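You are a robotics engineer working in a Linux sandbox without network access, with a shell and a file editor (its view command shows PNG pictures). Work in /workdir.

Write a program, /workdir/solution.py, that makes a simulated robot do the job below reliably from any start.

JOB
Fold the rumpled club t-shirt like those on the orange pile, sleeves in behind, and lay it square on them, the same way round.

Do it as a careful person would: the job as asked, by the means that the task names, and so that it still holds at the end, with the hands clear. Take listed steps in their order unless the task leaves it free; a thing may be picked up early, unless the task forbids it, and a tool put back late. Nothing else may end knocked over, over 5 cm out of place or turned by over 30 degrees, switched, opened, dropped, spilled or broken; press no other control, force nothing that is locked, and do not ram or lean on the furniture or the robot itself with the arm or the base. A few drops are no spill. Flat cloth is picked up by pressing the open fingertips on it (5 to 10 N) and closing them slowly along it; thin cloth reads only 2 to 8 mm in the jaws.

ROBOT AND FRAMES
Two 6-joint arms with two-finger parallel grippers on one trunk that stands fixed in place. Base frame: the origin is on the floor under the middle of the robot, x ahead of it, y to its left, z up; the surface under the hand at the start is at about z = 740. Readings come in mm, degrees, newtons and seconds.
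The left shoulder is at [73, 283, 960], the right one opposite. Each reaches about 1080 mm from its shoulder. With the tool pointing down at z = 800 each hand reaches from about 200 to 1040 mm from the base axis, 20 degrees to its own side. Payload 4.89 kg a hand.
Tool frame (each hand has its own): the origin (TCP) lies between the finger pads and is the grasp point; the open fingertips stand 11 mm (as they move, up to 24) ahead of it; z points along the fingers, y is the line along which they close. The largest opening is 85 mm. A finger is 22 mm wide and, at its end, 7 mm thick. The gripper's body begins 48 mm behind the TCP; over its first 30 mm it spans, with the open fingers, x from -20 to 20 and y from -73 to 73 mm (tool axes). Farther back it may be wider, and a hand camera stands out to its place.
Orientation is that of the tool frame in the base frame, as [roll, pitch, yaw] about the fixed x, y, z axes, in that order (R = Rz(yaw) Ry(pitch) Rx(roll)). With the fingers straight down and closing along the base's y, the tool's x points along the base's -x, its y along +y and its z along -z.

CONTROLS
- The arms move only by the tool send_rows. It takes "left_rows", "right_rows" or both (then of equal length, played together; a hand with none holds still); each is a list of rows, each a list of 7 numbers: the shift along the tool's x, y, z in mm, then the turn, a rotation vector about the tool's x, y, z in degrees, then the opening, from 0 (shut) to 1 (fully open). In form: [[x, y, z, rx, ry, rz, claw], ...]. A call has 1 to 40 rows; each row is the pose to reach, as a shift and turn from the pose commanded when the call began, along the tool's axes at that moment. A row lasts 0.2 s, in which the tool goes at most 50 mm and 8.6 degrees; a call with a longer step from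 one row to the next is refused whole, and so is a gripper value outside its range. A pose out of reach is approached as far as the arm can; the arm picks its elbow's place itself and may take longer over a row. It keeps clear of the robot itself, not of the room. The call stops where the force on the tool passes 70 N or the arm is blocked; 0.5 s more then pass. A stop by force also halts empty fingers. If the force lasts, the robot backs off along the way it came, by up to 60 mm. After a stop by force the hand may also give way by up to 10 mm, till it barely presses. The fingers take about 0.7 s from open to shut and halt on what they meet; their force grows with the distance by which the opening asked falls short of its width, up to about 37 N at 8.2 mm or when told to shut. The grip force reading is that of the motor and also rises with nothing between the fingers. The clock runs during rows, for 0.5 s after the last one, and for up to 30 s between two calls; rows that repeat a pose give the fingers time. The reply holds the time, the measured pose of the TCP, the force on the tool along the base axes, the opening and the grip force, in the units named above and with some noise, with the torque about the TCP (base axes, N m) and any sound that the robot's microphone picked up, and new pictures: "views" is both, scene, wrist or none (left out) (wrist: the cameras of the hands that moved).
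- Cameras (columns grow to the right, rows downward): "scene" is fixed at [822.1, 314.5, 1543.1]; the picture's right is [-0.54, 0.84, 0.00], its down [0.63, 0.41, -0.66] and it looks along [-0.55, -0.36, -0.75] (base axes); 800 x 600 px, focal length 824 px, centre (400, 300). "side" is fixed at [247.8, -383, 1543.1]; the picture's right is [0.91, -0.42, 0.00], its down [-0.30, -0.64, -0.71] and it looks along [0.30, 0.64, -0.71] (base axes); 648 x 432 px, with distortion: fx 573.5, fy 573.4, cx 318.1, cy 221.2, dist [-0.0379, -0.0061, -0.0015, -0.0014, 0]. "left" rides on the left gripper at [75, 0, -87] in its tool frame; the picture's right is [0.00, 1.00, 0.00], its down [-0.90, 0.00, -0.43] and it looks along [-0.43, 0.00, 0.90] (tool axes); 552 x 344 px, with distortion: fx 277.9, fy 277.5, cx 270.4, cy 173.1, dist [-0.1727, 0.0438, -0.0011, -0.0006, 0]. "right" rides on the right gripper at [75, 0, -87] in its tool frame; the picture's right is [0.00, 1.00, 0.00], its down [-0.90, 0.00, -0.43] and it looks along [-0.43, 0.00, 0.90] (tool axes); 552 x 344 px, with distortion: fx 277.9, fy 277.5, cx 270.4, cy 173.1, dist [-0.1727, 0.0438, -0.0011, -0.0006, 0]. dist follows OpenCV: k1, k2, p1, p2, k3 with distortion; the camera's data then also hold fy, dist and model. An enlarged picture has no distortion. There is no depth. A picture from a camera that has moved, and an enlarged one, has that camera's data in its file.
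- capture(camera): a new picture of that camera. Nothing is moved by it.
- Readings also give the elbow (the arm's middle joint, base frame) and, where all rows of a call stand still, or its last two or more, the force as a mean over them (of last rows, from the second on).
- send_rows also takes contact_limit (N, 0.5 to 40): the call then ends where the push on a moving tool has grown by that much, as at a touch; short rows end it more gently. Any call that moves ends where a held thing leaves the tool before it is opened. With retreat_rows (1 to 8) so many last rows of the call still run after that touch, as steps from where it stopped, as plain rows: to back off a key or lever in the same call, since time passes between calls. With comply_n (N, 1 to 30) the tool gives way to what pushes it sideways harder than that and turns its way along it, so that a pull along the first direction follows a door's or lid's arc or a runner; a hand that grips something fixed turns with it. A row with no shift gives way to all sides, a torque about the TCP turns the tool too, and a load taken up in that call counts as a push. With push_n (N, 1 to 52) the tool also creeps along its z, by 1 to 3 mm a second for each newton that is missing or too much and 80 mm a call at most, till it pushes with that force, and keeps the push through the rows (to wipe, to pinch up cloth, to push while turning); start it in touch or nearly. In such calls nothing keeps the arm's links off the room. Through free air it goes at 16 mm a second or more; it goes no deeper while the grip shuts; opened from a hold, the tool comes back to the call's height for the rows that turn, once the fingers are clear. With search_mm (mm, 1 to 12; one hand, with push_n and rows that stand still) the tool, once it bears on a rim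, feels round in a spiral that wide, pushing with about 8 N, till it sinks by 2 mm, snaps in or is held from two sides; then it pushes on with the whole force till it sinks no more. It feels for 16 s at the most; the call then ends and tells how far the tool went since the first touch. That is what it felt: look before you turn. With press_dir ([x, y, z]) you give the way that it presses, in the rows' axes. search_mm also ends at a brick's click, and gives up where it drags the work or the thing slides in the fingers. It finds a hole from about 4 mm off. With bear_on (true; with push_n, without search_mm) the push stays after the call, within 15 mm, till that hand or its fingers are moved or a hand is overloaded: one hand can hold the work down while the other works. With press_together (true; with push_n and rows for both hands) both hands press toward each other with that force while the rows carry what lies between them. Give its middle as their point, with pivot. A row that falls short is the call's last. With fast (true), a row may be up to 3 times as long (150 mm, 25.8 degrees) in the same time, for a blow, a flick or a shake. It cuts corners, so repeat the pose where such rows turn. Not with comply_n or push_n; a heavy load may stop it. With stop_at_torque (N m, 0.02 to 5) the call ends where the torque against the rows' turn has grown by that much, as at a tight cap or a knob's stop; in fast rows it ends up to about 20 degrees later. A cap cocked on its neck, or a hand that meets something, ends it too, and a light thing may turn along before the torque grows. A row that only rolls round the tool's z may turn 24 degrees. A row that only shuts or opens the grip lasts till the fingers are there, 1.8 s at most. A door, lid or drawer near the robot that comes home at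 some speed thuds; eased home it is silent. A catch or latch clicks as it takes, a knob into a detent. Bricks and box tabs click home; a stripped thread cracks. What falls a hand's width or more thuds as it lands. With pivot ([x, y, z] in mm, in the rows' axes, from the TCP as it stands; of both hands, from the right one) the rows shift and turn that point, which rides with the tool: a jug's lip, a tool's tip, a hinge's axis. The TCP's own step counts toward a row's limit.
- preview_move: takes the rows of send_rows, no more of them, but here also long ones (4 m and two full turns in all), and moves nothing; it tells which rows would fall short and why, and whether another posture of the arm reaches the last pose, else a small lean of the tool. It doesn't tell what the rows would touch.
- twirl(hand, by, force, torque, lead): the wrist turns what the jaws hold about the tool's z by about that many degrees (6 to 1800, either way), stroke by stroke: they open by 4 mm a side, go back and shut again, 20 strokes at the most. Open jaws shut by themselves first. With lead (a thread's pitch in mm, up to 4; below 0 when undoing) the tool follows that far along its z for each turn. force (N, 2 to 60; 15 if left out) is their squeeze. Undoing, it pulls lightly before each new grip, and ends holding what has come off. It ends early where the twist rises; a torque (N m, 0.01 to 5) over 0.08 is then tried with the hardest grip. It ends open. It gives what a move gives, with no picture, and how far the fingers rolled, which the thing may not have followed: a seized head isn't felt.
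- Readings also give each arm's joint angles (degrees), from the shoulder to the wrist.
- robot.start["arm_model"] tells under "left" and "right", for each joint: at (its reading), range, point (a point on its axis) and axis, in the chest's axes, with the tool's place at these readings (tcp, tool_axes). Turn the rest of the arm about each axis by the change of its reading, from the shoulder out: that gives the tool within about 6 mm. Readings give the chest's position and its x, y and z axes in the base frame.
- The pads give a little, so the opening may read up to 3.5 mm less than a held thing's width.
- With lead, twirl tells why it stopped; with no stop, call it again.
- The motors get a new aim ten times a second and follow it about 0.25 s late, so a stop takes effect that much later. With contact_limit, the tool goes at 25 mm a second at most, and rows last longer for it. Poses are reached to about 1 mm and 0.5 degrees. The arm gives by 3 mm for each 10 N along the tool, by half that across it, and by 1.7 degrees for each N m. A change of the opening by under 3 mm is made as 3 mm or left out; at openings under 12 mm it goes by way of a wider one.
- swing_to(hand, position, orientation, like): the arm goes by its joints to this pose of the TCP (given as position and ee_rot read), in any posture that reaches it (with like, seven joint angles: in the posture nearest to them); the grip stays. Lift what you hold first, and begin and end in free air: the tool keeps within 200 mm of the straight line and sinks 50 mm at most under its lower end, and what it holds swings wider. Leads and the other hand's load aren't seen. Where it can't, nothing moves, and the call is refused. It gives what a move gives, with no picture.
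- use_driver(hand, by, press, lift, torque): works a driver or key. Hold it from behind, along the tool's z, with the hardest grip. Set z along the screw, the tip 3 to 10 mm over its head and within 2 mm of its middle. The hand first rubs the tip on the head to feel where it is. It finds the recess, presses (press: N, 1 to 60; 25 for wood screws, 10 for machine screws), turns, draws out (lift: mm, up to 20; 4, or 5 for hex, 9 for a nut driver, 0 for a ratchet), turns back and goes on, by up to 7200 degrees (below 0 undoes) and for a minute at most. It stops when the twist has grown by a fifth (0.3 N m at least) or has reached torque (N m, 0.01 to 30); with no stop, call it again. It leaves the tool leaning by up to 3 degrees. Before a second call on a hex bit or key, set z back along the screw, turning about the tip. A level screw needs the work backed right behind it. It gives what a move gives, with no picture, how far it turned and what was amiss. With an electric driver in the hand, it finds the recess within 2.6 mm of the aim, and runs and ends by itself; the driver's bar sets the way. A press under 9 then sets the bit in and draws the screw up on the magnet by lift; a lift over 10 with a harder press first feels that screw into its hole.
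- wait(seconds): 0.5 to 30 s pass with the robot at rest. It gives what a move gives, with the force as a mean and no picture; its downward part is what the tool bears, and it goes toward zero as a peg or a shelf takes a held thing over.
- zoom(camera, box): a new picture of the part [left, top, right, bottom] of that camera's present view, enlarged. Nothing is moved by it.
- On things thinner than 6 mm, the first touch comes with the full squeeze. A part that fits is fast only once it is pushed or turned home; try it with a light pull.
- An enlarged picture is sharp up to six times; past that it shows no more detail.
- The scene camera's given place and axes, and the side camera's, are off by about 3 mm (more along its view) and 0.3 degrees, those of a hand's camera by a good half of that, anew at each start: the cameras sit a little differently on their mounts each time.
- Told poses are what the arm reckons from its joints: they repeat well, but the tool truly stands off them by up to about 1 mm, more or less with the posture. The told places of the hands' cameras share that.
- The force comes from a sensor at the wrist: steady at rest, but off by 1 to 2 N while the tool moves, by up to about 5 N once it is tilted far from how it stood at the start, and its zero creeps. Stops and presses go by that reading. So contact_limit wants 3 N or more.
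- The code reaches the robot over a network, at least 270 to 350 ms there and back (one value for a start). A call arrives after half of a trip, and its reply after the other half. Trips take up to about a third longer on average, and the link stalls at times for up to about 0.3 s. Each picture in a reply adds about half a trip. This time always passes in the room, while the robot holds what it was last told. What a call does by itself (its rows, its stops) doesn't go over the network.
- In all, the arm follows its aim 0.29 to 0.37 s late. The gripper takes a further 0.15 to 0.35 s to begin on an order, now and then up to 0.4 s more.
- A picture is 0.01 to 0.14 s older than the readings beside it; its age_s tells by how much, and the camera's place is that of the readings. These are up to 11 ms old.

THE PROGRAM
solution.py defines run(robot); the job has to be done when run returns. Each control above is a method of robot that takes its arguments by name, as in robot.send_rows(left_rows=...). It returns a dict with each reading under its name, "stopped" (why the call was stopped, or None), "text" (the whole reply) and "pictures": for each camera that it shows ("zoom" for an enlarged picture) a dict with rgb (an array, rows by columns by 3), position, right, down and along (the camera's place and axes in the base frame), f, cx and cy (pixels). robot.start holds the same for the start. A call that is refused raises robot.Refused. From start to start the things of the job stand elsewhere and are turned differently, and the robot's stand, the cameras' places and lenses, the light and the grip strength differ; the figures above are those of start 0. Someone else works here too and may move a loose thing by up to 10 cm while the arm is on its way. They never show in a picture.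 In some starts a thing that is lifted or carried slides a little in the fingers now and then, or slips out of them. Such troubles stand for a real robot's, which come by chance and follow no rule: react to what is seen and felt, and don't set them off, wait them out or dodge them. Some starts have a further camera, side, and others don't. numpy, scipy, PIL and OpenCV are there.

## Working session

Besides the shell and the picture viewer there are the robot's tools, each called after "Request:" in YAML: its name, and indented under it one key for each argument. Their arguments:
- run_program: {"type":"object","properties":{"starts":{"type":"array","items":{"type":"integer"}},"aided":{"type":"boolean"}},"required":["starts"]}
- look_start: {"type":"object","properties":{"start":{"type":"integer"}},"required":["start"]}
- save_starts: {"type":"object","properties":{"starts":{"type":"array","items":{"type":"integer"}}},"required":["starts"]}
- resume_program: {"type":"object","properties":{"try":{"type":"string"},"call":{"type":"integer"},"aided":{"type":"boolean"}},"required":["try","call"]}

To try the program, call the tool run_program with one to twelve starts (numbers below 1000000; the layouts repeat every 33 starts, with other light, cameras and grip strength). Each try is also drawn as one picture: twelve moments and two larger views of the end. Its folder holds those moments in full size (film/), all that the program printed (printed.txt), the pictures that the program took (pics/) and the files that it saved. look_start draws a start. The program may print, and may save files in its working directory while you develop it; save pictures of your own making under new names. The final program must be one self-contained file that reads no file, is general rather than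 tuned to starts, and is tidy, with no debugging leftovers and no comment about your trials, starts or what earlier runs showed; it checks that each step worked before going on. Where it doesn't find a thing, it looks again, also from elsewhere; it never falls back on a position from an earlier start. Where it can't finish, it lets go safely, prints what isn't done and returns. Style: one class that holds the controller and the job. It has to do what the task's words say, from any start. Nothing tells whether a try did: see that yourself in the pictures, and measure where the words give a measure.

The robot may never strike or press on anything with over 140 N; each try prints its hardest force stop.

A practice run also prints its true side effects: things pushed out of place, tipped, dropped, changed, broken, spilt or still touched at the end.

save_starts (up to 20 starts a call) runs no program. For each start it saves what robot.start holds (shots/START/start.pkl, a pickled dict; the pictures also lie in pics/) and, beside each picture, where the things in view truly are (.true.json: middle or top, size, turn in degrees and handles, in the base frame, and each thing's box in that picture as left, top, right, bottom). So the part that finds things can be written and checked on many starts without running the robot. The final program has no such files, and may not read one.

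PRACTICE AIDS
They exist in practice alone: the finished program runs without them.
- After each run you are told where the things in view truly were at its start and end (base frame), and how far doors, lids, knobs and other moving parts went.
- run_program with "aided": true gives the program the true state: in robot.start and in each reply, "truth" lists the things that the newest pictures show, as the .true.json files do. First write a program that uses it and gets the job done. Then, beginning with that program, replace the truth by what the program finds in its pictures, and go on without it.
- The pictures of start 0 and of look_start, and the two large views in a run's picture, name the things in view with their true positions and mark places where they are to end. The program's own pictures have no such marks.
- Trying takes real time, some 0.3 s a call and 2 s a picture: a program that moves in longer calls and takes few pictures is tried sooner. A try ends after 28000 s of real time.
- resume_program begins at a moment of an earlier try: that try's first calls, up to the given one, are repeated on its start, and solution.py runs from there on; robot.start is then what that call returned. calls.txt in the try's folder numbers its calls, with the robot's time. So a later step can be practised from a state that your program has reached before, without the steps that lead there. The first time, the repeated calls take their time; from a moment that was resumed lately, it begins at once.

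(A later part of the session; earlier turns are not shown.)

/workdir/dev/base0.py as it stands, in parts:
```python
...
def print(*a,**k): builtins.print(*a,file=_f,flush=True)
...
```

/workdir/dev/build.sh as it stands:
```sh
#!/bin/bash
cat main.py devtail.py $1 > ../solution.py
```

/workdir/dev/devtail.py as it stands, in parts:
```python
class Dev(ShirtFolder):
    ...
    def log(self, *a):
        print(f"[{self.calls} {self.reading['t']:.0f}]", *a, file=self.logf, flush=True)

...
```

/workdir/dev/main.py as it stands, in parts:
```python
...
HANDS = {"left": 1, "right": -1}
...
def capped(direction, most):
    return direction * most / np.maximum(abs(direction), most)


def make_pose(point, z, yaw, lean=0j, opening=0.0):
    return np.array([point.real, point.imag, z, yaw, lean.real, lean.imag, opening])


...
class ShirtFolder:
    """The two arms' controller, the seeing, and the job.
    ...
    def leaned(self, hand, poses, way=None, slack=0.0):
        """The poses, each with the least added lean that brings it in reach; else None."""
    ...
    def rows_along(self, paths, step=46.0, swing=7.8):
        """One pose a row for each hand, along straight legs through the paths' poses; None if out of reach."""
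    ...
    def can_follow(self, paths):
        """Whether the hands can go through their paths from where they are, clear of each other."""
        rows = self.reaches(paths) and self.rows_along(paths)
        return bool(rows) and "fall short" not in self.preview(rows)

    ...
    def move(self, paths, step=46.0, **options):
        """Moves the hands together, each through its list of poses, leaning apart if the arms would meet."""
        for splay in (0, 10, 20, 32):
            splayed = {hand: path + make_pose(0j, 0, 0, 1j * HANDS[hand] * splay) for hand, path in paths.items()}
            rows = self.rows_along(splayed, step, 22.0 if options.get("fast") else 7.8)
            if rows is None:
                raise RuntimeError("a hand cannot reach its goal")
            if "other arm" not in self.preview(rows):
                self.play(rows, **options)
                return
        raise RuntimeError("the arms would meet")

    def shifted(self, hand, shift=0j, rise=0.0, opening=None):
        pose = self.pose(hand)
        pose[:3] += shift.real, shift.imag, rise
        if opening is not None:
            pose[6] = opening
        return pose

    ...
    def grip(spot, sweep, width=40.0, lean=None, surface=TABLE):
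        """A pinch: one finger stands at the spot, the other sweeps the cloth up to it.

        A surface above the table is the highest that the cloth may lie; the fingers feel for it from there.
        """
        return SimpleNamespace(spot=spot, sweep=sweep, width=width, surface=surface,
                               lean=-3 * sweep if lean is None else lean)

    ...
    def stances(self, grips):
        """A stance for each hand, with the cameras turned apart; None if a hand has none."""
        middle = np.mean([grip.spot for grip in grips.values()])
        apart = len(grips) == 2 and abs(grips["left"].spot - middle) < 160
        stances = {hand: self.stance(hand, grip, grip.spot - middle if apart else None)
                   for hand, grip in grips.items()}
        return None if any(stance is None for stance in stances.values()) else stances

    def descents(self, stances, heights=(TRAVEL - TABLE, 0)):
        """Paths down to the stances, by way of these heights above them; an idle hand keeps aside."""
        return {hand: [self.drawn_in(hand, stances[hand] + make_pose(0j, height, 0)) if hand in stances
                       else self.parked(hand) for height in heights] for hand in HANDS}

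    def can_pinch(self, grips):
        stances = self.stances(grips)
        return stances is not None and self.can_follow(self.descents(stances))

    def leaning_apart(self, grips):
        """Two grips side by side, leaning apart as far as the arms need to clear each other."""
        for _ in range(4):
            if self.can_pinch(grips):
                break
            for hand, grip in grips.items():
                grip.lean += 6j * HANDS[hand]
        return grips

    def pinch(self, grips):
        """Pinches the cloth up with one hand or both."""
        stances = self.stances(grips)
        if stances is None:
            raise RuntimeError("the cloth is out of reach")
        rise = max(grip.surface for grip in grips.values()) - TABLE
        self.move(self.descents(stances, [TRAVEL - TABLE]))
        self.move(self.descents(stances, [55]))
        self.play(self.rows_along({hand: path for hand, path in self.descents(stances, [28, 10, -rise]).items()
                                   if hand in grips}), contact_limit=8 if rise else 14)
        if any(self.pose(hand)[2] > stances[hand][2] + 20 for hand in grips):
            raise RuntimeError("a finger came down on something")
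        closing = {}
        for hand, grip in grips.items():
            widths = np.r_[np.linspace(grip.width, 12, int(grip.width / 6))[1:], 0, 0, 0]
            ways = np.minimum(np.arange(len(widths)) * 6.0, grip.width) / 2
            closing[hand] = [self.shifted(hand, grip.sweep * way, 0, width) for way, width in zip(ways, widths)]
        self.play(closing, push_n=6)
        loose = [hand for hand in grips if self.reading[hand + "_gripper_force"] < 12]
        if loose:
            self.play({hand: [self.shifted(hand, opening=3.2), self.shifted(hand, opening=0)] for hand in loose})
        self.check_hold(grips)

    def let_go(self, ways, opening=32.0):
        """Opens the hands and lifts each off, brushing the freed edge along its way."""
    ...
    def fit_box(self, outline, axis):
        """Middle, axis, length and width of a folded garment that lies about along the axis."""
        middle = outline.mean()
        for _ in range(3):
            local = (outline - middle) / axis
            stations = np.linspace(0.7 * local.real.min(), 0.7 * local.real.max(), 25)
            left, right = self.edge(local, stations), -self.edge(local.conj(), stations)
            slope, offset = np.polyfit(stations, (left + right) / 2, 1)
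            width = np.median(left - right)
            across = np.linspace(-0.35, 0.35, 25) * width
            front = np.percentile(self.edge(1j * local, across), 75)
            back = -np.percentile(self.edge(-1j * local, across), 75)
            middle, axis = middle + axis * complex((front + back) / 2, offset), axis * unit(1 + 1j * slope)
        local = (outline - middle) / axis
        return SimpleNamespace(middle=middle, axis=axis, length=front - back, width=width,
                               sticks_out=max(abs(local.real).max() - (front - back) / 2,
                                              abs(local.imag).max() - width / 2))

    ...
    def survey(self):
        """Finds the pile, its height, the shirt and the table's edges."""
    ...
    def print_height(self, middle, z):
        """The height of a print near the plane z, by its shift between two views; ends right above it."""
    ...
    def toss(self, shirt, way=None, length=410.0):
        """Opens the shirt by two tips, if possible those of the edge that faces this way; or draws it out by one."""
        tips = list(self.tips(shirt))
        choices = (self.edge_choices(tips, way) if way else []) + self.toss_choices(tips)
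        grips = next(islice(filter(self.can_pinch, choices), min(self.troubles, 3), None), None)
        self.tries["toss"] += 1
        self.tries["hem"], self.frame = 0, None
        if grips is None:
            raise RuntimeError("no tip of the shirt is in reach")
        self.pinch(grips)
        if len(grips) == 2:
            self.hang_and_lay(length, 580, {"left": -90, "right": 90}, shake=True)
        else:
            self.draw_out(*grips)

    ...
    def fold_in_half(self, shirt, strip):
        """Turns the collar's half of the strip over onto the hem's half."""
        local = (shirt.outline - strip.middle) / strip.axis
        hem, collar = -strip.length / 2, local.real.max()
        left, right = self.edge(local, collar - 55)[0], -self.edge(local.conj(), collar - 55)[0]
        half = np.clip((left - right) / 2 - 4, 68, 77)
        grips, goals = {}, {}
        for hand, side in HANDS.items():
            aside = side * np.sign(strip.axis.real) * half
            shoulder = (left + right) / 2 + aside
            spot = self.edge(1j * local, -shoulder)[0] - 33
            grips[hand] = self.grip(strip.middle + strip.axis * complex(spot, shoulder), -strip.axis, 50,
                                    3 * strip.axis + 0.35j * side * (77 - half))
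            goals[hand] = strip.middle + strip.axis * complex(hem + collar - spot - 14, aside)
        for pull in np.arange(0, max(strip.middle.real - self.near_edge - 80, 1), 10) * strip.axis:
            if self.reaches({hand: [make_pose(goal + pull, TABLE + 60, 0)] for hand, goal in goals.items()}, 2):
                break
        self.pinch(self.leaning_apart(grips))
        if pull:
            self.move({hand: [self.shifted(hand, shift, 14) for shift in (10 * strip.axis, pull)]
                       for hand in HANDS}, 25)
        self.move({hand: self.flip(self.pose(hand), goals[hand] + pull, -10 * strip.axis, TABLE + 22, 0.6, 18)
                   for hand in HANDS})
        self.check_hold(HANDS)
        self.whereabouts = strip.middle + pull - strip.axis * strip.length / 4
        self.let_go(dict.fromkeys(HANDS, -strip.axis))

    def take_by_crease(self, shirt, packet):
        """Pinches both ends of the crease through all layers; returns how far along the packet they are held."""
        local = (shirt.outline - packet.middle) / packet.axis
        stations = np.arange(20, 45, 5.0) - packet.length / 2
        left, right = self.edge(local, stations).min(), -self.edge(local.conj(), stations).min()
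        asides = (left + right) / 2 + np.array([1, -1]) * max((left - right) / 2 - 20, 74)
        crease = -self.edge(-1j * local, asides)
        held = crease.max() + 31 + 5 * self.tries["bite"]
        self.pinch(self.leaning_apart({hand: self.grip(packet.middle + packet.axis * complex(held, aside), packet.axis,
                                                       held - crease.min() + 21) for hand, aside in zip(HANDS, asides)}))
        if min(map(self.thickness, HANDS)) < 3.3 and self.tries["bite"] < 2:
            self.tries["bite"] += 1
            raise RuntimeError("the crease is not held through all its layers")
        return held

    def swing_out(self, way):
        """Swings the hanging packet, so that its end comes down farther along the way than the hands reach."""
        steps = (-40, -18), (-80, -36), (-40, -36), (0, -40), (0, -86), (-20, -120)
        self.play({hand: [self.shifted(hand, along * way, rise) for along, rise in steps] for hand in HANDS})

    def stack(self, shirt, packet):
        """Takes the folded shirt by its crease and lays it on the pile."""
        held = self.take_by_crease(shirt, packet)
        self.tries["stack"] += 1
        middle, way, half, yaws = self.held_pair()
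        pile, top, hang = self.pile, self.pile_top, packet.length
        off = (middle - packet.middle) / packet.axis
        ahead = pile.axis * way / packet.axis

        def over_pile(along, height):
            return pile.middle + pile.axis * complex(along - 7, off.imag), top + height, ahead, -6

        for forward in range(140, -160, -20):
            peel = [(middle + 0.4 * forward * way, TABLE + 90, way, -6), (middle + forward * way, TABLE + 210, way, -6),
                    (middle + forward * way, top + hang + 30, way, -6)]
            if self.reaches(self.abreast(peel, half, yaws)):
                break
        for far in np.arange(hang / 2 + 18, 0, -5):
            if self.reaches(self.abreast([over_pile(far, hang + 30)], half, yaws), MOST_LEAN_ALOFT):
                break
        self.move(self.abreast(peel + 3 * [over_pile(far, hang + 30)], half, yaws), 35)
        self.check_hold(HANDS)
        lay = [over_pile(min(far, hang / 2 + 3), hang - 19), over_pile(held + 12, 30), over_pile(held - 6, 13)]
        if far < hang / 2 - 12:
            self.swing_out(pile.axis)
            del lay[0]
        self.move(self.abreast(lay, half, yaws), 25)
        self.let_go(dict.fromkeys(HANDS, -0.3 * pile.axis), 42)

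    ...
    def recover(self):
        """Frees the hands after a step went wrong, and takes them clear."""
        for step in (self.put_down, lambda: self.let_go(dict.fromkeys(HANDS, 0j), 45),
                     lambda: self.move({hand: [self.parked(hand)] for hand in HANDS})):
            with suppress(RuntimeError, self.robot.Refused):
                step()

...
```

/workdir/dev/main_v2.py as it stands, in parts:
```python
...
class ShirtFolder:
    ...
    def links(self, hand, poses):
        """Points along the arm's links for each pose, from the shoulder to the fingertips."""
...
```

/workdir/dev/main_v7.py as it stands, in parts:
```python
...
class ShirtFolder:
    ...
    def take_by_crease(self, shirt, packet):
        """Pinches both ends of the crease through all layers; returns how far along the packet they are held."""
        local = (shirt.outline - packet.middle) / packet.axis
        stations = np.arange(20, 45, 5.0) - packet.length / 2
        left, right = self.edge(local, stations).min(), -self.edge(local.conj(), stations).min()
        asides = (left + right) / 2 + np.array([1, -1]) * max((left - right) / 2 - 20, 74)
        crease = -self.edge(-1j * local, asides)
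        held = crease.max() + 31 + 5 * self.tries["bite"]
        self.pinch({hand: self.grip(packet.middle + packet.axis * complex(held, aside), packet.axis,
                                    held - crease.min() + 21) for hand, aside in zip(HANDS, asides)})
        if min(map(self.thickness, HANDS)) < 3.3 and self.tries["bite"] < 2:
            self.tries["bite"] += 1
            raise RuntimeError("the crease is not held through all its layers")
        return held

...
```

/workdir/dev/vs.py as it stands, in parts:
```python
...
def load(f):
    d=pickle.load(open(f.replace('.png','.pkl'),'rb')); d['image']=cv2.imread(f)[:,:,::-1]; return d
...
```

Request:
resume_program:
  try: "020_start26"
  call: 214
  aided: true

```text
start 26: the program ran to its end; ended at 320 s after 36 calls; force stops 0; side effects: club tee is still touched; picture: runs/024_start26/film.png
truly, at the start (base frame, mm): orange t-shirt middle [628.0, -105.0, 770.0], its own corners (two of the hem, then the upper outer ends) [[550.0, -86.0, 742.0], [618.0, -134.0, 745.0], [617.0, -191.0, 741.0], [572.0, -17.0, 741.0]], the middle of its top edge [727.0, -129.0, 749.0], 18% lying open; folded orange t-shirt middle [654.0, -513.0, 771.0], turned -98.0 degrees; folded orange t-shirt middle [663.0, -517.0, 750.0], turned -101.0 degrees
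truly, at the end (base frame, mm): orange t-shirt middle [684.0, -518.0, 831.0], its own corners (two of the hem, then the upper outer ends) [[774.0, -501.0, 786.0], [762.0, -566.0, 785.0], [667.0, -513.0, 812.0], [661.0, -541.0, 810.0]], the middle of its top edge [775.0, -502.0, 793.0], 16% lying open; folded orange t-shirt middle [654.0, -513.0, 771.0], turned -98.0 degrees; folded orange t-shirt middle [663.0, -517.0, 750.0], turned -101.0 degrees
hang hem [(66, 816.0), (67, 827.0)] neck (82, 836.0)
late 1.4 hem [(128, 782.0), (122, 781.0)] neck (134, 791.0)
later 1.0 hem [(102, 783.0), (96, 783.0)] neck (106, 793.0)
slow3 0.9 hem [(71, 783.0), (74, 783.0)] neck (95, 789.0)
pump 1.0 hem [(125, 784.0), (125, 784.0)] neck (130, 789.0)
back 1.0 hem [(120, 786.0), (118, 785.0)] neck (121, 793.0)
stopped the left hand fell short
1] w7.4 g24 F[1, 2, -1]
[28 318]   play 7   | l [658, -449, 892, -98, -43, 51] w6.6 g24 F[0, -3, 0] | r [639, -589, 896, 82, -6, 1] w7.4 g24 F[2, 2, 0]
[30 318] EVENT WAIT
[30 320]   play 7   | l [658, -449, 892, -98, -43, 51] w6.6 g24 F[0, -3, 1] | r [639, -590, 895, 82, -6, 1] w7.4 g24 F[2, 2, 0]
```

```bash
cd /workdir/dev; python3 - <<'EOF'
s=open('main.py').read()
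def rep(a,b):
    global s
    assert s.count(a)==1,(s.count(a),a)
    s=s.replace(a,b)
rep('''    def swing_out(self, way):
        """Swings the hanging packet, so that its end comes down farther along the way than the hands reach."""
        steps = (-40, -18), (-80, -36), (-40, -36), (0, -40), (0, -86), (-20, -120)
        self.play({hand: [self.shifted(hand, along * way, rise) for along, rise in steps] for hand in HANDS})
''','''    def swing_out(self, beyond):
        """Swings the hanging packet back and forth once, so that its end comes down this far beyond the hands."""
        sway = capped(-0.9 * beyond, 45)
        steps = (1, -10), (2, -20), (1, -20), (0, -20), (0, -55), (0, -100), (0.5, -120)
        self.play({hand: [self.shifted(hand, back * sway, rise) for back, rise in steps] for hand in HANDS})
''')
rep('''            self.swing_out(pile.axis)
''','''            self.swing_out((hang / 2 + 3 - far) * pile.axis)
''')
open('main.py','w').write(s)
EOF
cat > x4.py <<'EOF'


def run(robot):
    class X(Dev):
        def check_hold(s, hands):
            pass

        def take_by_crease(s, shirt, packet):
            grips = {h: s.grip(packet.middle + complex(-85, 74 * HANDS[h]), 1 + 0j, 52) for h in HANDS}
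            s.move(s.descents(s.stances(grips), [130]))
            s.play({h: [s.shifted(h, opening=0)] for h in HANDS})
            return -85

        def play(s, rows, **o):
            try:
                super().play(rows, **o)
            finally:
                s.log("    joints", *[np.round(s.reading[h + "_joint angles"]).astype(int).tolist() for h in HANDS])
    d = X(robot)
    d.survey()
    d.log("=====")
    if d.pile.middle.real < 450:
        try:
            d.stack(None, SimpleNamespace(middle=666 + 200j, axis=1 + 0j, length=233))
        except RuntimeError as e:
            d.log("ERR", e)
            d.recover()
        for i in range(2):
            try:
                d.print_height(d.pile.middle, d.pile_top + 25)
            except RuntimeError as e:
                d.log("ERR", e, d.reading["text"][:400])
                d.recover()
    else:
        for y in (330, 400, 480):
            for half in (68, 77):
                for lean in (0, 6, 12, 18, 24):
                    grips = {h: d.grip(complex(335, y + half * HANDS[h]), 1 + 0j, 50, -3 + 1j * lean * HANDS[h]) for h in HANDS}
                    ok = d.can_pinch(grips)
                    d.log(y, half, lean, ok)
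                    if ok:
                        break
    print(open("log.txt").read().split("=====")[1][-7000:])
EOF
./build.sh x4.py
```

```text
(no output)
```

Request:
run_program:
  starts: [30,24]
  aided: true

```text
start 30: the program ran to its end; ended at 81 s after 78 calls; force stops 0; side effects: none; picture: runs/025_start30/film.png
truly, at the start (base frame, mm): orange t-shirt middle [526.0, -86.0, 770.0], its own corners (two of the hem, then the upper outer ends) [[454.0, -52.0, 742.0], [510.0, -113.0, 745.0], [499.0, -168.0, 741.0], [488.0, 11.0, 741.0]], the middle of its top edge [619.0, -128.0, 749.0], 18% lying open; folded orange t-shirt middle [362.0, -372.0, 771.0], turned -89.0 degrees; folded orange t-shirt middle [370.0, -367.0, 750.0], turned -91.0 degrees
truly, at the end (base frame, mm): orange t-shirt middle [526.0, -86.0, 770.0], its own corners (two of the hem, then the upper outer ends) [[454.0, -52.0, 742.0], [510.0, -113.0, 745.0], [499.0, -168.0, 741.0], [488.0, 11.0, 741.0]], the middle of its top edge [619.0, -128.0, 749.0], 18% lying open; folded orange t-shirt middle [362.0, -372.0, 771.0], turned -89.0 degrees; folded orange t-shirt middle [370.0, -367.0, 750.0], turned -91.0 degrees
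it does with the tool turned by [-22.0, 21.0, 0.0] degrees about the base axes) right hand would f
[43 50]    preview left hand would fall short: row 2, 3 (row 2: the arm would meet the other arm; short by 7.0 mm and 2.0 degrees; no clear posture reaches the last pose from here; it does with the tool turned by [-30.0, -1.0, 0.0] degrees about the base axes) right hand would f
[44 50]    preview left hand would fall short: row 4 (row 4: the arm would meet the other arm; short by 7.0 mm and 4.0 degrees; no clear posture reaches the last pose from here; it does with the tool turned by [0.0, 14.0, -5.0] degrees about the base axes) right hand would fall 
[45 50]    preview left hand would fall short: row 4 (row 4: the arm would meet the other arm; short by 9.0 mm and 2.0 degrees; another posture of the arm reaches the last pose)
[45 50] ERR the arms would meet
[45 50] EVENT TROUBLE the arms would meet
[46 54]   play 4   | l [263, -301, 796, -89, -6, 32] w44.9 g0 F[-1, 0, 1] | r [266, -449, 795, 91, -3, -32] w45.6 g0 F[2, -1, -1]
[46 54]     joints [60, 40, 0, 104, 175, 80, -26] [-73, -16, 0, 156, 109, 78, -167]
[48 55]   play 6  stopped in row 3 (left hand): the arm was blocked (arm near  | l [263, -301, 818, -89, -6, 32] w44.9 g0 F[-1, 1, 1] | r [265, -448, 816, 91, -3, -32] w45.6 g0 F[0, 2, 0]
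[48 55]     joints [60, 38, 0, 103, 172, 80, -26] [-73, -21, 0, 154, 102, 78, -167]
[50 61]   play 17   | l [440, 420, 1049, 0, 0, 0] w85.2 g0 F[0, 0, 0] | r [441, -420, 1049, 0, 0, 0] w85.2 g0 F[-1, 0, 0]
[50 61]     joints [-21, -18, 0, 115, 97, 90, -20] [-21, -18, 0, 115, 97, 90, -21]
[52 63]   play 5   | r [252, -372, 1131, 0, 14, 0] w85.2 g0 F[1, -1, 1] | l [440, 420, 1050, 0, 0, 0] w85.2 g0 F[0, 0, 0]
[52 63]     joints [-20, -18, 0, 115, 97, 90, -20] [-20, -36, 0, 110, 61, 95, -20]
[59 68]   play 4   | r [392, -372, 1129, 0, 14, 0] w85.2 g0 F[1, -1, 1] | l [440, 420, 1050, 0, 0, 0] w85.2 g0 F[-1, 0, 0]
[59 68]     joints [-21, -18, 0, 115, 97, 90, -21] [-13, -15, 0, 99, 70, 93, -12]
[64 68] print height 776.1552809363079
[66 73]   play 4   | r [251, -372, 1130, 0, 14, 0] w85.2 g0 F[1, -1, 1] | l [440, 420, 1051, 0, 0, 0] w85.2 g0 F[0, 0, 1]
[66 73]     joints [-21, -18, 0, 115, 97, 90, -21] [-20, -36, 0, 110, 61, 95, -20]
[73 78]   play 4   | r [392, -373, 1130, 0, 14, 0] w85.2 g0 F[0, -1, 1] | l [440, 420, 1050, 0, 0, 0] w85.2 g0 F[0, 0, 0]
[73 78]     joints [-20, -18, 0, 115, 97, 90, -20] [-13, -15, 0, 99, 70, 93, -12]
[78 78] print height 775.8674124142399

start 24: the program ran to its end; ended at 37 s after 50 calls; force stops 0; side effects: none; picture: runs/025_start24/film.png
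truly, at the start (base frame, mm): orange t-shirt middle [510.0, 255.0, 770.0], its own corners (two of the hem, then the upper outer ends) [[444.0, 301.0, 742.0], [489.0, 232.0, 745.0], [469.0, 179.0, 741.0], [489.0, 358.0, 741.0]], the middle of its top edge [594.0, 198.0, 749.0], 18% lying open; folded orange t-shirt middle [535.0, -96.0, 771.0], turned -118.0 degrees; folded orange t-shirt middle [545.0, -92.0, 750.0], turned -121.0 degrees
truly, at the end (base frame, mm): orange t-shirt middle [510.0, 255.0, 770.0], its own corners (two of the hem, then the upper outer ends) [[444.0, 301.0, 742.0], [489.0, 232.0, 745.0], [469.0, 179.0, 741.0], [489.0, 358.0, 741.0]], the middle of its top edge [594.0, 198.0, 749.0], 18% lying open
e arm reaches the last pose) right hand would fall short: row 17, 18 (row 17: the arm would meet the other arm; short by 11
[42 27] 480 68 6 False
[43 27]    preview left hand would fall short: row 17, 18 (row 17: the arm would meet the other arm; short by 17.0 mm and 3.0 degrees; another posture of the arm reaches the last pose) right hand would fall short: row 17, 18 (row 17: the arm would meet the other arm; short by 11
[43 27] 480 68 12 False
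[44 27]    preview left hand would fall short: row 17, 18 (row 17: the arm would meet the other arm; short by 8.0 mm and 1.0 degrees; another posture of the arm reaches the last pose) right hand would fall short: row 17, 18 (row 17: the arm would meet the other arm; short by 17.
[44 27] 480 68 18 False
[45 27]    preview left hand would fall short: row 17, 18 (row 17: the arm would meet the other arm; short by 6.0 mm and 1.0 degrees; another posture of the arm reaches the last pose) right hand would fall short: row 17, 18 (row 17: the arm would meet the other arm; short by 15.
[45 27] 480 68 24 False
[46 27]    preview left hand would fall short: row 17, 18 (row 17: the arm would meet the other arm; short by 16.0 mm and 2.0 degrees; another posture of the arm reaches the last pose) right hand would fall short: row 17, 18 (row 17: the arm would meet the other arm; short by 11
[46 27] 480 77 0 False
[47 27]    preview left hand would fall short: row 17, 18 (row 17: the arm would meet the other arm; short by 12.0 mm and 2.0 degrees; another posture of the arm reaches the last pose) right hand would fall short: row 17, 18 (row 17: the arm would meet the other arm; short by 11
[47 27] 480 77 6 False
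[48 27]    preview left hand would fall short: row 17, 18 (row 17: the arm would meet the other arm; short by 14.0 mm and 2.0 degrees; another posture of the arm reaches the last pose) right hand would fall short: row 17, 18 (row 17: the arm would meet the other arm; short by 11
[48 27] 480 77 12 False
[49 27]    preview left hand would fall short: row 17, 18 (row 17: the arm would meet the other arm; short by 13.0 mm and 2.0 degrees; another posture of the arm reaches the last pose) right hand would fall short: row 17, 18 (row 17: the arm would meet the other arm; short by 11
[49 27] 480 77 18 False
[50 27]    preview right hand would fall short: row 17, 18, 19, 20, 21, 22 (row 17: the arm would meet the other arm; short by 10.0 mm and 1.0 degrees; another posture of the arm reaches the last pose)
[50 27] 480 77 24 False
```

```bash
cd /workdir/dev; sed -n '/=====/,$p' ../runs/025_start30/log.txt | cut -c1-330 | head -30; sed -n '/=====/,$p' ../runs/025_start24/log.txt | cut -c1-200 | head -50; sed -n 120,147p main_v2.py
```

```text
[30 26] =====
[30 26] EVENT stack
[32 32]   play 13   | l [555, 274, 868, -90, -3, 0] w52.1 g0 F[0, 0, 1] | r [554, 125, 868, 90, -3, 0] w52.1 g0 F[0, 0, 0]
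[32 32]     joints [2, 11, 0, 118, 132, 90, -88] [38, 38, 0, 78, 118, 92, -52]
[33 34]   play 1   | l [555, 274, 868, -90, -3, 0] w0.0 g27 F[0, 0, 1] | r [554, 125, 867, 90, -3, 0] w0.0 g26 F[0, 1, 0]
[33 34]     joints [1, 11, 0, 118, 132, 90, -88] [38, 38, 0, 78, 118, 92, -52]
[35 42]   play 30   | l [486, -296, 1040, -89, -6, 0] w0.0 g26 F[0, 0, 0] | r [492, -444, 1041, 91, -6, 0] w0.0 g27 F[0, 1, 0]
[35 42]     joints [52, 49, 0, 32, 85, 95, -38] [-23, -14, 0, 115, 107, 88, -114]
[36 42]    preview left hand would fall short: row 14, 15, 16 (row 14: the arm would meet the other arm; short by 5.0 mm and 0.0 degrees; another posture of the arm reaches the last pose)
[37 42]    preview left hand would fall short: row 14, 15, 16 (row 14: the arm would meet the other arm; short by 8.0 mm and 0.0 degrees; another posture of the arm reaches the last pose)
[38 42]    preview left hand would fall short: row 15, 16 (row 15: the arm would meet the other arm; short by 3.0 mm and 0.0 degrees; another posture of the arm reaches the last pose)
[40 48]   play 18   | l [263, -301, 790, -89, -6, 32] w0.0 g26 F[0, 1, 1] | r [266, -450, 789, 91, -3, -32] w0.0 g26 F[3, 1, 0]
[40 48]     joints [60, 41, 0, 104, 176, 80, -26] [-73, -15, 0, 156, 111, 78, -167]
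[41 50]   play 4   | l [263, -301, 793, -89, -6, 32] w41.5 g0 F[-1, 1, 1] | r [266, -449, 792, 91, -3, -32] w42.5 g0 F[1, 0, 0]
[41 50]     joints [60, 40, 0, 104, 175, 80, -26] [-73, -16, 0, 156, 110, 78, -167]
[42 50]    preview left hand would fall short: row 2, 3 (row 2: the arm would meet the other arm; short by 4.0 mm and 3.0 degrees; no clear posture reaches the last pose from here; it does with the tool turned by [-22.0, 21.0, 0.0] degrees about the base axes) right hand would f
[43 50]    preview left hand would fall short: row 2, 3 (row 2: the arm would meet the other arm; short by 7.0 mm and 2.0 degrees; no clear posture reaches the last pose from here; it does with the tool turned by [-30.0, -1.0, 0.0] degrees about the base axes) right hand would f
[44 50]    preview left hand would fall short: row 4 (row 4: the arm would meet the other arm; short by 7.0 mm and 4.0 degrees; no clear posture reaches the last pose from here; it does with the tool turned by [0.0, 14.0, -5.0] degrees about the base axes) right hand would fall 
[45 50]    preview left hand would fall short: row 4 (row 4: the arm would meet the other arm; short by 9.0 mm and 2.0 degrees; another posture of the arm reaches the last pose)
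[45 50] ERR the arms would meet
[45 50] EVENT TROUBLE the arms would meet
[46 54]   play 4   | l [263, -301, 796, -89, -6, 32] w44.9 g0 F[-1, 0, 1] | r [266, -449, 795, 91, -3, -32] w45.6 g0 F[2, -1, -1]
[46 54]     joints [60, 40, 0, 104, 175, 80, -26] [-73, -16, 0, 156, 109, 78, -167]
[48 55]   play 6  stopped in row 3 (left hand): the arm was blocked (arm near  | l [263, -301, 818, -89, -6, 32] w44.9 g0 F[-1, 1, 1] | r [265, -448, 816, 91, -3, -32] w45.6 g0 F[0, 2, 0]
[48 55]     joints [60, 38, 0, 103, 172, 80, -26] [-73, -21, 0, 154, 102, 78, -167]
[50 61]   play 17   | l [440, 420, 1049, 0, 0, 0] w85.2 g0 F[0, 0, 0] | r [441, -420, 1049, 0, 0, 0] w85.2 g0 F[-1, 0, 0]
[50 61]     joints [-21, -18, 0, 115, 97, 90, -20] [-21, -18, 0, 115, 97, 90, -21]
[52 63]   play 5   | r [252, -372, 1131, 0, 14, 0] w85.2 g0 F[1, -1, 1] | l [440, 420, 1050, 0, 0, 0] w85.2 g0 F[0, 0, 0]
[52 63]     joints [-20, -18, 0, 115, 97, 90, -20] [-20, -36, 0, 110, 61, 95, -20]
[59 68]   play 4   | r [392, -372, 1129, 0, 14, 0] w85.2 g0 F[1, -1, 1] | l [440, 420, 1050, 0, 0, 0] w85.2 g0 F[-1, 0, 0]
[30 27] =====
[30 27] 330 68 0 False
[30 27] 330 68 6 False
[30 27] 330 68 12 False
[30 27] 330 68 18 False
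[30 27] 330 68 24 False
[30 27] 330 77 0 False
[30 27] 330 77 6 False
[30 27] 330 77 12 False
[30 27] 330 77 18 False
[30 27] 330 77 24 False
[31 27]    preview left hand would fall short: row 18 (row 18: the arm would meet the other arm; short by 22.0 mm and 4.0 degrees; another posture of the arm reaches the last pose) right hand would fa
[31 27] 400 68 0 False
[32 27]    preview left hand would fall short: row 18, 19, 20, 21 (row 18: the arm would meet the other arm; short by 12.0 mm and 2.0 degrees; another posture of the arm reaches the last pose) right h
[32 27] 400 68 6 False
[33 27]    preview right hand would fall short: row 17, 18, 19 (row 17: the arm would meet the other arm; short by 43.0 mm and 5.0 degrees; another posture of the arm reaches the last pose)
[33 27] 400 68 12 False
[34 27]    preview right hand would fall short: row 17, 18 (row 17: the arm would meet the other arm; short by 37.0 mm and 4.0 degrees; another posture of the arm reaches the last pose)
[34 27] 400 68 18 False
[35 27]    preview right hand would fall short: row 17, 18 (row 17: the arm would meet the other arm; short by 28.0 mm and 3.0 degrees; another posture of the arm reaches the last pose)
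[35 27] 400 68 24 False
[36 27]    preview left hand would fall short: row 17 (row 17: the arm would meet the other arm; short by 24.0 mm and 4.0 degrees; another posture of the arm reaches the last pose) right hand would fa
[36 27] 400 77 0 False
[37 27]    preview left hand would fall short: row 17, 18 (row 17: the arm would meet the other arm; short by 22.0 mm and 4.0 degrees; another posture of the arm reaches the last pose) right hand woul
[37 27] 400 77 6 False
[38 27]    preview left hand would fall short: row 17 (row 17: the arm would meet the other arm; short by 10.0 mm and 2.0 degrees; another posture of the arm reaches the last pose) right hand would fa
[38 27] 400 77 12 False
[39 27]    preview right hand would fall short: row 17, 18 (row 17: the arm would meet the other arm; short by 25.0 mm and 3.0 degrees; another posture of the arm reaches the last pose)
[39 27] 400 77 18 False
[40 27]    preview right hand would fall short: row 17 (row 17: the arm would meet the other arm; short by 18.0 mm and 2.0 degrees; another posture of the arm reaches the last pose)
[40 27] 400 77 24 False
[41 27]    preview left hand would fall short: row 17, 18 (row 17: the arm would meet the other arm; short by 10.0 mm and 2.0 degrees; another posture of the arm reaches the last pose) right hand woul
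[41 27] 480 68 0 False
[42 27]    preview left hand would fall short: row 17, 18 (row 17: the arm would meet the other arm; short by 17.0 mm and 3.0 degrees; another posture of the arm reaches the last pose) right hand woul
[42 27] 480 68 6 False
[43 27]    preview left hand would fall short: row 17, 18 (row 17: the arm would meet the other arm; short by 17.0 mm and 3.0 degrees; another posture of the arm reaches the last pose) right hand woul
[43 27] 480 68 12 False
[44 27]    preview left hand would fall short: row 17, 18 (row 17: the arm would meet the other arm; short by 8.0 mm and 1.0 degrees; another posture of the arm reaches the last pose) right hand would
[44 27] 480 68 18 False
[45 27]    preview left hand would fall short: row 17, 18 (row 17: the arm would meet the other arm; short by 6.0 mm and 1.0 degrees; another posture of the arm reaches the last pose) right hand would
[45 27] 480 68 24 False
[46 27]    preview left hand would fall short: row 17, 18 (row 17: the arm would meet the other arm; short by 16.0 mm and 2.0 degrees; another posture of the arm reaches the last pose) right hand woul
[46 27] 480 77 0 False
[47 27]    preview left hand would fall short: row 17, 18 (row 17: the arm would meet the other arm; short by 12.0 mm and 2.0 degrees; another posture of the arm reaches the last pose) right hand woul
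[47 27] 480 77 6 False
[48 27]    preview left hand would fall short: row 17, 18 (row 17: the arm would meet the other arm; short by 14.0 mm and 2.0 degrees; another posture of the arm reaches the last pose) right hand woul
[48 27] 480 77 12 False
[49 27]    preview left hand would fall short: row 17, 18 (row 17: the arm would meet the other arm; short by 13.0 mm and 2.0 degrees; another posture of the arm reaches the last pose) right hand woul
[49 27] 480 77 18 False
[50 27]    preview right hand would fall short: row 17, 18, 19, 20, 21, 22 (row 17: the arm would meet the other arm; short by 10.0 mm and 1.0 degrees; another posture of the arm reaches the last pose
        """The poses, each with the least added lean that brings it in reach; else None."""
        poses = np.array(poses, float, ndmin=2)
        point = point_of(poses)[:, None]
        extra = np.array(sorted(np.arange(-90, 90.5, 0.5), key=abs))
        lean = lean_of(poses)[:, None] + extra * (unit(self.from_base(hand, point)) if way is None else way)
        lean *= MOST_LEAN / np.maximum(abs(lean), MOST_LEAN)
        wrist = self.wrist(hand, point, poses[:, 2:3], lean)[1]
        foremost = point.real + np.maximum(50, 70 + WRIST * np.radians(lean.real))
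        miss = np.max([ARM_RANGE[0] - wrist.real, 170 - abs(wrist), abs(wrist) - ARM_RANGE[1],
                       foremost - self.wall], axis=0).clip(0)
        if miss.min(axis=1).max() > slack:
            return None
        lean = lean[np.arange(len(poses)), miss.argmin(axis=1)]
        poses[:, 4], poses[:, 5] = lean.real, lean.imag
        return poses

    def links(self, hand, poses):
        """Points along the arm's links for each pose, from the shoulder to the fingertips."""
        plane, wrist = self.wrist(hand, point_of(poses), poses[:, 2], lean_of(poses))
        bend = (UPPER_ARM ** 2 + abs(wrist) ** 2 - FOREARM ** 2) / (2 * UPPER_ARM * abs(wrist))
        elbow = UPPER_ARM * unit(wrist) * np.exp(1j * np.arccos(bend.clip(-1, 1)))
        joints = []
        for joint, aside in ((0 * elbow, WRIST_ASIDE), (elbow, WRIST_ASIDE), (elbow, 7), (wrist, 7), (wrist, WRIST_ASIDE)):
            flat = plane * (joint.real - 1j * HANDS[hand] * aside)
            joints.append(self.shoulder[hand] + np.c_[flat.real, flat.imag, joint.imag])
        joints += [poses[:, :3] - self.tool(poses)[1].apply([0, 0, WRIST]), poses[:, :3]]
        return np.concatenate([np.linspace(a, b, 9, axis=1) for a, b in zip(joints, joints[1:])], axis=1)
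```

```bash
cd /workdir/dev; cat > t17.py <<'EOF'
import pickle,numpy as np,main_v2
from main import *
class R: start=pickle.load(open('../shots/30/start.pkl','rb'))
G=main_v2.ShirtFolder(R); F=ShirtFolder(R)
names=['upper','elbow','fore','w1','w2','tool']
def gap(l,r,zl):
    P={'left':F.leaned('left',make_pose(l[0],zl,-90,l[1])),'right':F.leaned('right',make_pose(r[0],zl,90,r[1]))}
    if any(p is None for p in P.values()): return '   none   '
    L,Rr=(G.links(h,P[h]) for h in HANDS); radii=np.repeat([58,58,42,42,42,42],9)
    D=(np.linalg.norm(L[:,:,None]-Rr[:,None],axis=3)-radii[:,None]-radii)[0]; i,j=np.unravel_index(D.argmin(),D.shape)
    return f'{D.min():4.0f} {names[i//9][:2]}/{names[j//9][:2]}'
for name,l,r in (('30',263-301j,266-450j),('16',263-215j,266-363j),('24',330+400j,330+255j),('24b',330+477j,330+323j),('24c',380+400j,380+255j),('18',400+600j,400+450j)):
    for z in (790,870) if l.imag<0 else (740,870):
        print(name,z)
        for s in (0,10,20,32):
            print('  splay',s,*[gap((l,-5+a+1j*s),(r,-5+b-1j*s),z) for a,b in ((0,0),(12,0),(24,0),(0,12),(0,24),(12,12),(24,24),(34,34))],sep=' | ')
EOF
python3 t17.py
```

```text
30 790
  splay | 0 |    5 to/up |   27 w2/w1 |   59 w2/w2 |    8 to/up |   11 w2/up |   22 w2/w1 |   42 w2/w2 |   49 w2/w2
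  splay | 10 |    6 to/up |   35 to/up |   61 to/up |    7 to/up |   11 to/up |   37 to/up |   65 to/to |   65 to/to
  splay | 20 |   32 to/up |   49 to/up |   65 to/to |   29 to/up |   25 to/up |   48 to/up |   65 to/to |   65 to/to
  splay | 32 |   65 to/to |   65 to/to |   65 to/to |   59 to/up |   50 to/up |   65 to/to |   65 to/to |   65 to/to
30 870
  splay | 0 |    7 to/up |   25 to/up |   38 to/up |    3 w2/w1 |   19 w2/w1 |   26 w2/w1 |   42 w2/w2 |   49 w2/w2
  splay | 10 |    4 to/up |   18 to/up |   30 to/up |    5 to/up |   13 to/up |   20 to/up |   41 to/up |   54 to/up
  splay | 20 |   15 to/up |   26 to/up |   32 to/up |   13 to/up |   14 to/up |   23 to/up |   36 to/up |   46 to/up
  splay | 32 |   39 to/up |   42 to/up |   44 to/up |   26 to/up |   21 to/up |   31 to/up |   34 to/up |   39 to/up
16 790
  splay | 0 |   24 w2/w1 |   36 w2/w2 |   48 w2/w2 |   32 w2/w1 |   41 w2/w1 |   46 w2/w2 |   58 w2/w2 |   60 w2/w2
  splay | 10 |   64 to/to |   64 to/to |   64 to/to |   64 to/to |   64 to/to |   64 to/to |   64 to/to |   64 to/to
  splay | 20 |   64 to/to |   64 to/to |   64 to/to |   64 to/to |   64 to/to |   64 to/to |   64 to/to |   64 to/to
  splay | 32 |   64 to/to |   64 to/to |   64 to/to |   64 to/to |   64 to/to |   64 to/to |   64 to/to |   64 to/to
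16 870
  splay | 0 |   29 w2/w2 |   45 w2/w2 |   59 to/to |   36 w2/w1 |   41 w2/w1 |   54 w2/w2 |   58 w2/w2 |   60 w2/w2
  splay | 10 |   64 to/to |   64 to/to |   64 to/to |   64 to/to |   64 to/to |   64 to/to |   64 to/to |   64 to/to
  splay | 20 |   64 to/to |   64 to/to |   64 to/to |   64 to/to |   64 to/to |   64 to/to |   64 to/to |   64 to/to
  splay | 32 |   64 to/to |   64 to/to |   64 to/to |   64 to/to |   64 to/to |   64 to/to |   64 to/to |   64 to/to
24 740
  splay | 0 |   29 w1/w2 |   30 w1/w2 |   33 w1/w2 |   50 w2/w2 |   61 to/to |   50 w2/w2 |   54 w2/w2 |   56 w2/w2
  splay | 10 |   61 to/to |   61 to/to |   61 to/to |   61 to/to |   61 to/to |   61 to/to |   61 to/to |   61 to/to
  splay | 20 |   61 to/to |   61 to/to |   61 to/to |   61 to/to |   61 to/to |   61 to/to |   61 to/to |   61 to/to
  splay | 32 |   61 to/to |   61 to/to |   61 to/to |   61 to/to |   61 to/to |   61 to/to |   61 to/to |   61 to/to
24 870
  splay | 0 |   44 w2/w2 |   30 w1/w2 |   33 w1/w2 |   61 to/to |   61 to/to |   50 w2/w2 |   54 w2/w2 |   56 w2/w2
  splay | 10 |   61 to/to |   61 to/to |   61 to/to |   61 to/to |   61 to/to |   61 to/to |   61 to/to |   61 to/to
  splay | 20 |   61 to/to |   61 to/to |   61 to/to |   61 to/to |   61 to/to |   61 to/to |   61 to/to |   61 to/to
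  splay | 32 |   61 to/to |   61 to/to |   61 to/to |   61 to/to |   61 to/to |   61 to/to |   61 to/to |   61 to/to
24b 740
  splay | 0 |   21 w1/w2 |   14 w1/w2 |   25 w1/w2 |   51 w2/w2 |   70 to/to |   40 w2/w2 |   50 w2/w2 |   56 w2/w2
  splay | 10 |   54 up/w2 |   57 up/w2 |   59 up/w2 |   70 to/to |   70 to/to |   70 to/to |   70 to/to |   70 to/to
  splay | 20 |   70 to/to |   70 to/to |   70 to/to |   70 to/to |   70 to/to |   70 to/to |   70 to/to |   70 to/to
  splay | 32 |   70 to/to |   70 to/to |   70 to/to |   70 to/to |   70 to/to |   70 to/to |   70 to/to |   70 to/to
24b 870
  splay | 0 |   26 w1/w2 |   14 w1/w2 |   25 w1/w2 |   64 w2/to |   70 to/to |   40 w2/w2 |   50 w2/w2 |   56 w2/w2
  splay | 10 |   58 up/to |   70 up/to |   70 to/to |   70 to/to |   70 to/to |   70 to/to |   70 to/to |   70 to/to
  splay | 20 |   59 up/to |   66 up/to |   70 to/to |   70 to/to |   70 to/to |   70 to/to |   70 to/to |   70 to/to
  splay | 32 |   65 up/to |   68 up/to |   70 to/to |   70 to/to |   70 to/to |   70 to/to |   70 to/to |   70 to/to
24c 740
  splay | 0 |   49 w2/w2 |   35 w1/w2 |   37 w1/w2 |   61 to/to |   61 to/to |   53 w2/w2 |   56 w2/w2 |   57 w2/w2
  splay | 10 |   61 to/to |   61 to/to |   61 to/to |   61 to/to |   61 to/to |   61 to/to |   61 to/to |   61 to/to
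  splay | 20 |   61 to/to |   61 to/to |   61 to/to |   61 to/to |   61 to/to |   61 to/to |   61 to/to |   61 to/to
  splay | 32 |   61 to/to |   61 to/to |   61 to/to |   61 to/to |   61 to/to |   61 to/to |   61 to/to |   61 to/to
24c 870
  splay | 0 |   50 w2/w2 |   35 w1/w2 |   37 w1/w2 |   61 to/to |   61 to/to |   53 w2/w2 |   56 w2/w2 |   57 w2/w2
  splay | 10 |   61 to/to |   61 to/to |   61 to/to |   61 to/to |   61 to/to |   61 to/to |   61 to/to |   61 to/to
  splay | 20 |   61 to/to |   61 to/to |   61 to/to |   61 to/to |   61 to/to |   61 to/to |   61 to/to |   61 to/to
  splay | 32 |   61 to/to |   61 to/to |   61 to/to |   61 to/to |   61 to/to |   61 to/to |   61 to/to |   61 to/to
18 740
  splay | 0 |   23 w1/w2 |   16 w1/w2 |   33 w1/w2 |   65 w1/to |   66 to/to |   47 w1/w2 |   66 to/to |   66 to/to
  splay | 10 |   57 up/w1 |   61 up/w1 |   64 up/w1 |   66 to/to |   66 to/to |   66 to/to |   66 to/to |   66 to/to
  splay | 20 |   66 to/to |   66 to/to |   66 to/to |   66 to/to |   66 to/to |   66 to/to |   66 to/to |   66 to/to
  splay | 32 |   66 to/to |   66 to/to |   66 to/to |   66 to/to |   66 to/to |   66 to/to |   66 to/to |   66 to/to
18 870
  splay | 0 |   32 w1/w2 |   29 w1/w2 |   47 w1/w2 |   66 to/to |   66 to/to |   57 w1/w2 |   66 to/to |   66 to/to
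  splay | 10 |   66 to/to |   66 to/to |   62 up/w1 |   66 to/to |   66 to/to |   66 to/to |   66 to/to |   66 to/to
  splay | 20 |   66 to/to |   66 to/to |   66 to/to |   66 to/to |   66 to/to |   66 to/to |   66 to/to |   66 to/to
  splay | 32 |   66 to/to |   66 to/to |   66 to/to |   66 to/to |   66 to/to |   66 to/to |   66 to/to |   66 to/to
```

```bash
cd /workdir/dev; python3 - <<'EOF'
s=open('main.py').read()
def rep(a,b):
    global s
    assert s.count(a)==1,(s.count(a),a)
    s=s.replace(a,b)
i=s.index('    def leaning_apart'); j=s.index('    def pinch(self')
s=s[:i]+s[j:]
rep('self.pinch(self.leaning_apart(grips))','self.pinch(grips)')
rep('''        self.pinch(self.leaning_apart({hand: self.grip(packet.middle + packet.axis * complex(held, aside), packet.axis,
                                                       held - crease.min() + 21) for hand, aside in zip(HANDS, asides)}))
''','''        self.pinch({hand: self.grip(packet.middle + packet.axis * complex(held, aside), packet.axis,
                                    held - crease.min() + 21) for hand, aside in zip(HANDS, asides)})
''')
rep('''        self.move(self.descents(stances, [55]))
''','''        for _ in range(3):
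            if len(grips) == 1 or self.can_follow(self.descents(stances, [55, 0])):
                break
            for hand, grip in grips.items():
                grip.lean += 8j * HANDS[hand]
            stances = self.stances(grips) or stances
        self.move(self.descents(stances, [55]))
''')
rep('''leaning apart if the arms would meet."""
        for splay in (0, 10, 20, 32):
            splayed = {hand: path + make_pose(0j, 0, 0, 1j * HANDS[hand] * splay) for hand, path in paths.items()}
            rows = self.rows_along(splayed, step, 22.0 if options.get("fast") else 7.8)
''','''leaning apart if the arms would meet."""
        for ahead, apart in ((0, 0), (0, 10), (0, 20), (0, 32), (24, 10), (40, 10)):
            leaning = {hand: path + make_pose(0j, 0, 0, complex(ahead, HANDS[hand] * apart))
                       for hand, path in paths.items()}
            rows = self.rows_along(leaning, step, 22.0 if options.get("fast") else 7.8)
''')
open('main.py','w').write(s)
s=open('x4.py').read()
i=s.index('        for y in (330'); j=s.index('    print(open')
s=s[:i]+'''        for x, y, half in ((375, 330, 68), (380, 420, 72)):
            grips = {h: d.grip(complex(x, y + half * HANDS[h]), 1 + 0j, 50, -3 + .35j * (77 - half) * HANDS[h], 775) for h in HANDS}
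            try:
                d.pinch(grips)
                d.let_go(dict.fromkeys(HANDS, -1))
            except RuntimeError as e:
                d.log("ERR", e)
                d.recover()
'''+s[j:]
s=s.replace("for i in range(2):","for i in range(1):").replace("[-7000:]","[-300:]")
s=s.replace("""        def play(s, rows, **o):
""","""        def play(s, rows, **o):
            if "push_n" in o:
                o = {}
            if o.get("contact_limit") == 8:
                rows = {h: r[:2] for h, r in rows.items()}
                o = {}
""")
open('x4.py','w').write(s)
EOF
./build.sh x4.py
```

```text
(no output)
```

Request:
run_program:
  starts: [30,24]
  aided: true

```text
start 30: the program ran to its end; ended at 65 s after 62 calls; force stops 0; side effects: none; picture: runs/026_start30/film.png
truly, at the start (base frame, mm): orange t-shirt middle [526.0, -86.0, 770.0], its own corners (two of the hem, then the upper outer ends) [[454.0, -52.0, 742.0], [510.0, -113.0, 745.0], [499.0, -168.0, 741.0], [488.0, 11.0, 741.0]], the middle of its top edge [619.0, -128.0, 749.0], 18% lying open; folded orange t-shirt middle [362.0, -372.0, 771.0], turned -89.0 degrees; folded orange t-shirt middle [370.0, -367.0, 750.0], turned -91.0 degrees
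truly, at the end (base frame, mm): orange t-shirt middle [526.0, -86.0, 770.0], its own corners (two of the hem, then the upper outer ends) [[454.0, -52.0, 742.0], [510.0, -113.0, 745.0], [499.0, -168.0, 741.0], [488.0, 11.0, 741.0]], the middle of its top edge [619.0, -128.0, 749.0], 18% lying open; folded orange t-shirt middle [362.0, -372.0, 771.0], turned -89.0 degrees; folded orange t-shirt middle [370.0, -367.0, 750.0], turned -91.0 degrees
19, 0, 116, 97, 90, -21] [-20, -36, 0, 110, 61, 95, -20]
[57 62]   play 4   | r [392, -372, 1130, 0, 14, 0] w83.3 g0 F[0, -1, 1] | l [440, 420, 1050, 0, 0, 0] w82.8 g0 F[0, 0, 1]
[57 62]     joints [-20, -18, 0, 115, 97, 90, -20] [-13, -15, 0, 99, 70, 93, -12]
[62 62] print height 776.2333196607943

start 24: the program ran to its end; ended at 58 s after 50 calls; force stops 0; side effects: none; picture: runs/026_start24/film.png
truly, at the start (base frame, mm): orange t-shirt middle [510.0, 255.0, 770.0], its own corners (two of the hem, then the upper outer ends) [[444.0, 301.0, 742.0], [489.0, 232.0, 745.0], [469.0, 179.0, 741.0], [489.0, 358.0, 741.0]], the middle of its top edge [594.0, 198.0, 749.0], 18% lying open; folded orange t-shirt middle [535.0, -96.0, 771.0], turned -118.0 degrees; folded orange t-shirt middle [545.0, -92.0, 750.0], turned -121.0 degrees
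truly, at the end (base frame, mm): orange t-shirt middle [510.0, 255.0, 770.0], its own corners (two of the hem, then the upper outer ends) [[444.0, 301.0, 742.0], [489.0, 232.0, 745.0], [469.0, 179.0, 741.0], [489.0, 358.0, 741.0]], the middle of its top edge [594.0, 198.0, 749.0], 18% lying open
[-1, -1, 0]
[48 56]     joints [-40, -2, 0, 151, 150, 87, -130] [59, 55, 0, 58, 117, 92, -31]
[50 58]   play 3   | l [345, 491, 870, -90, 0, 0] w31.8 g0 F[0, 0, -1] | r [345, 348, 871, 90, 0, 0] w31.8 g0 F[-1, -1, 0]
[50 58]     joints [-42, -23, 0, 146, 123, 90, -131] [60, 50, 0, 54, 104, 90, -30]
```

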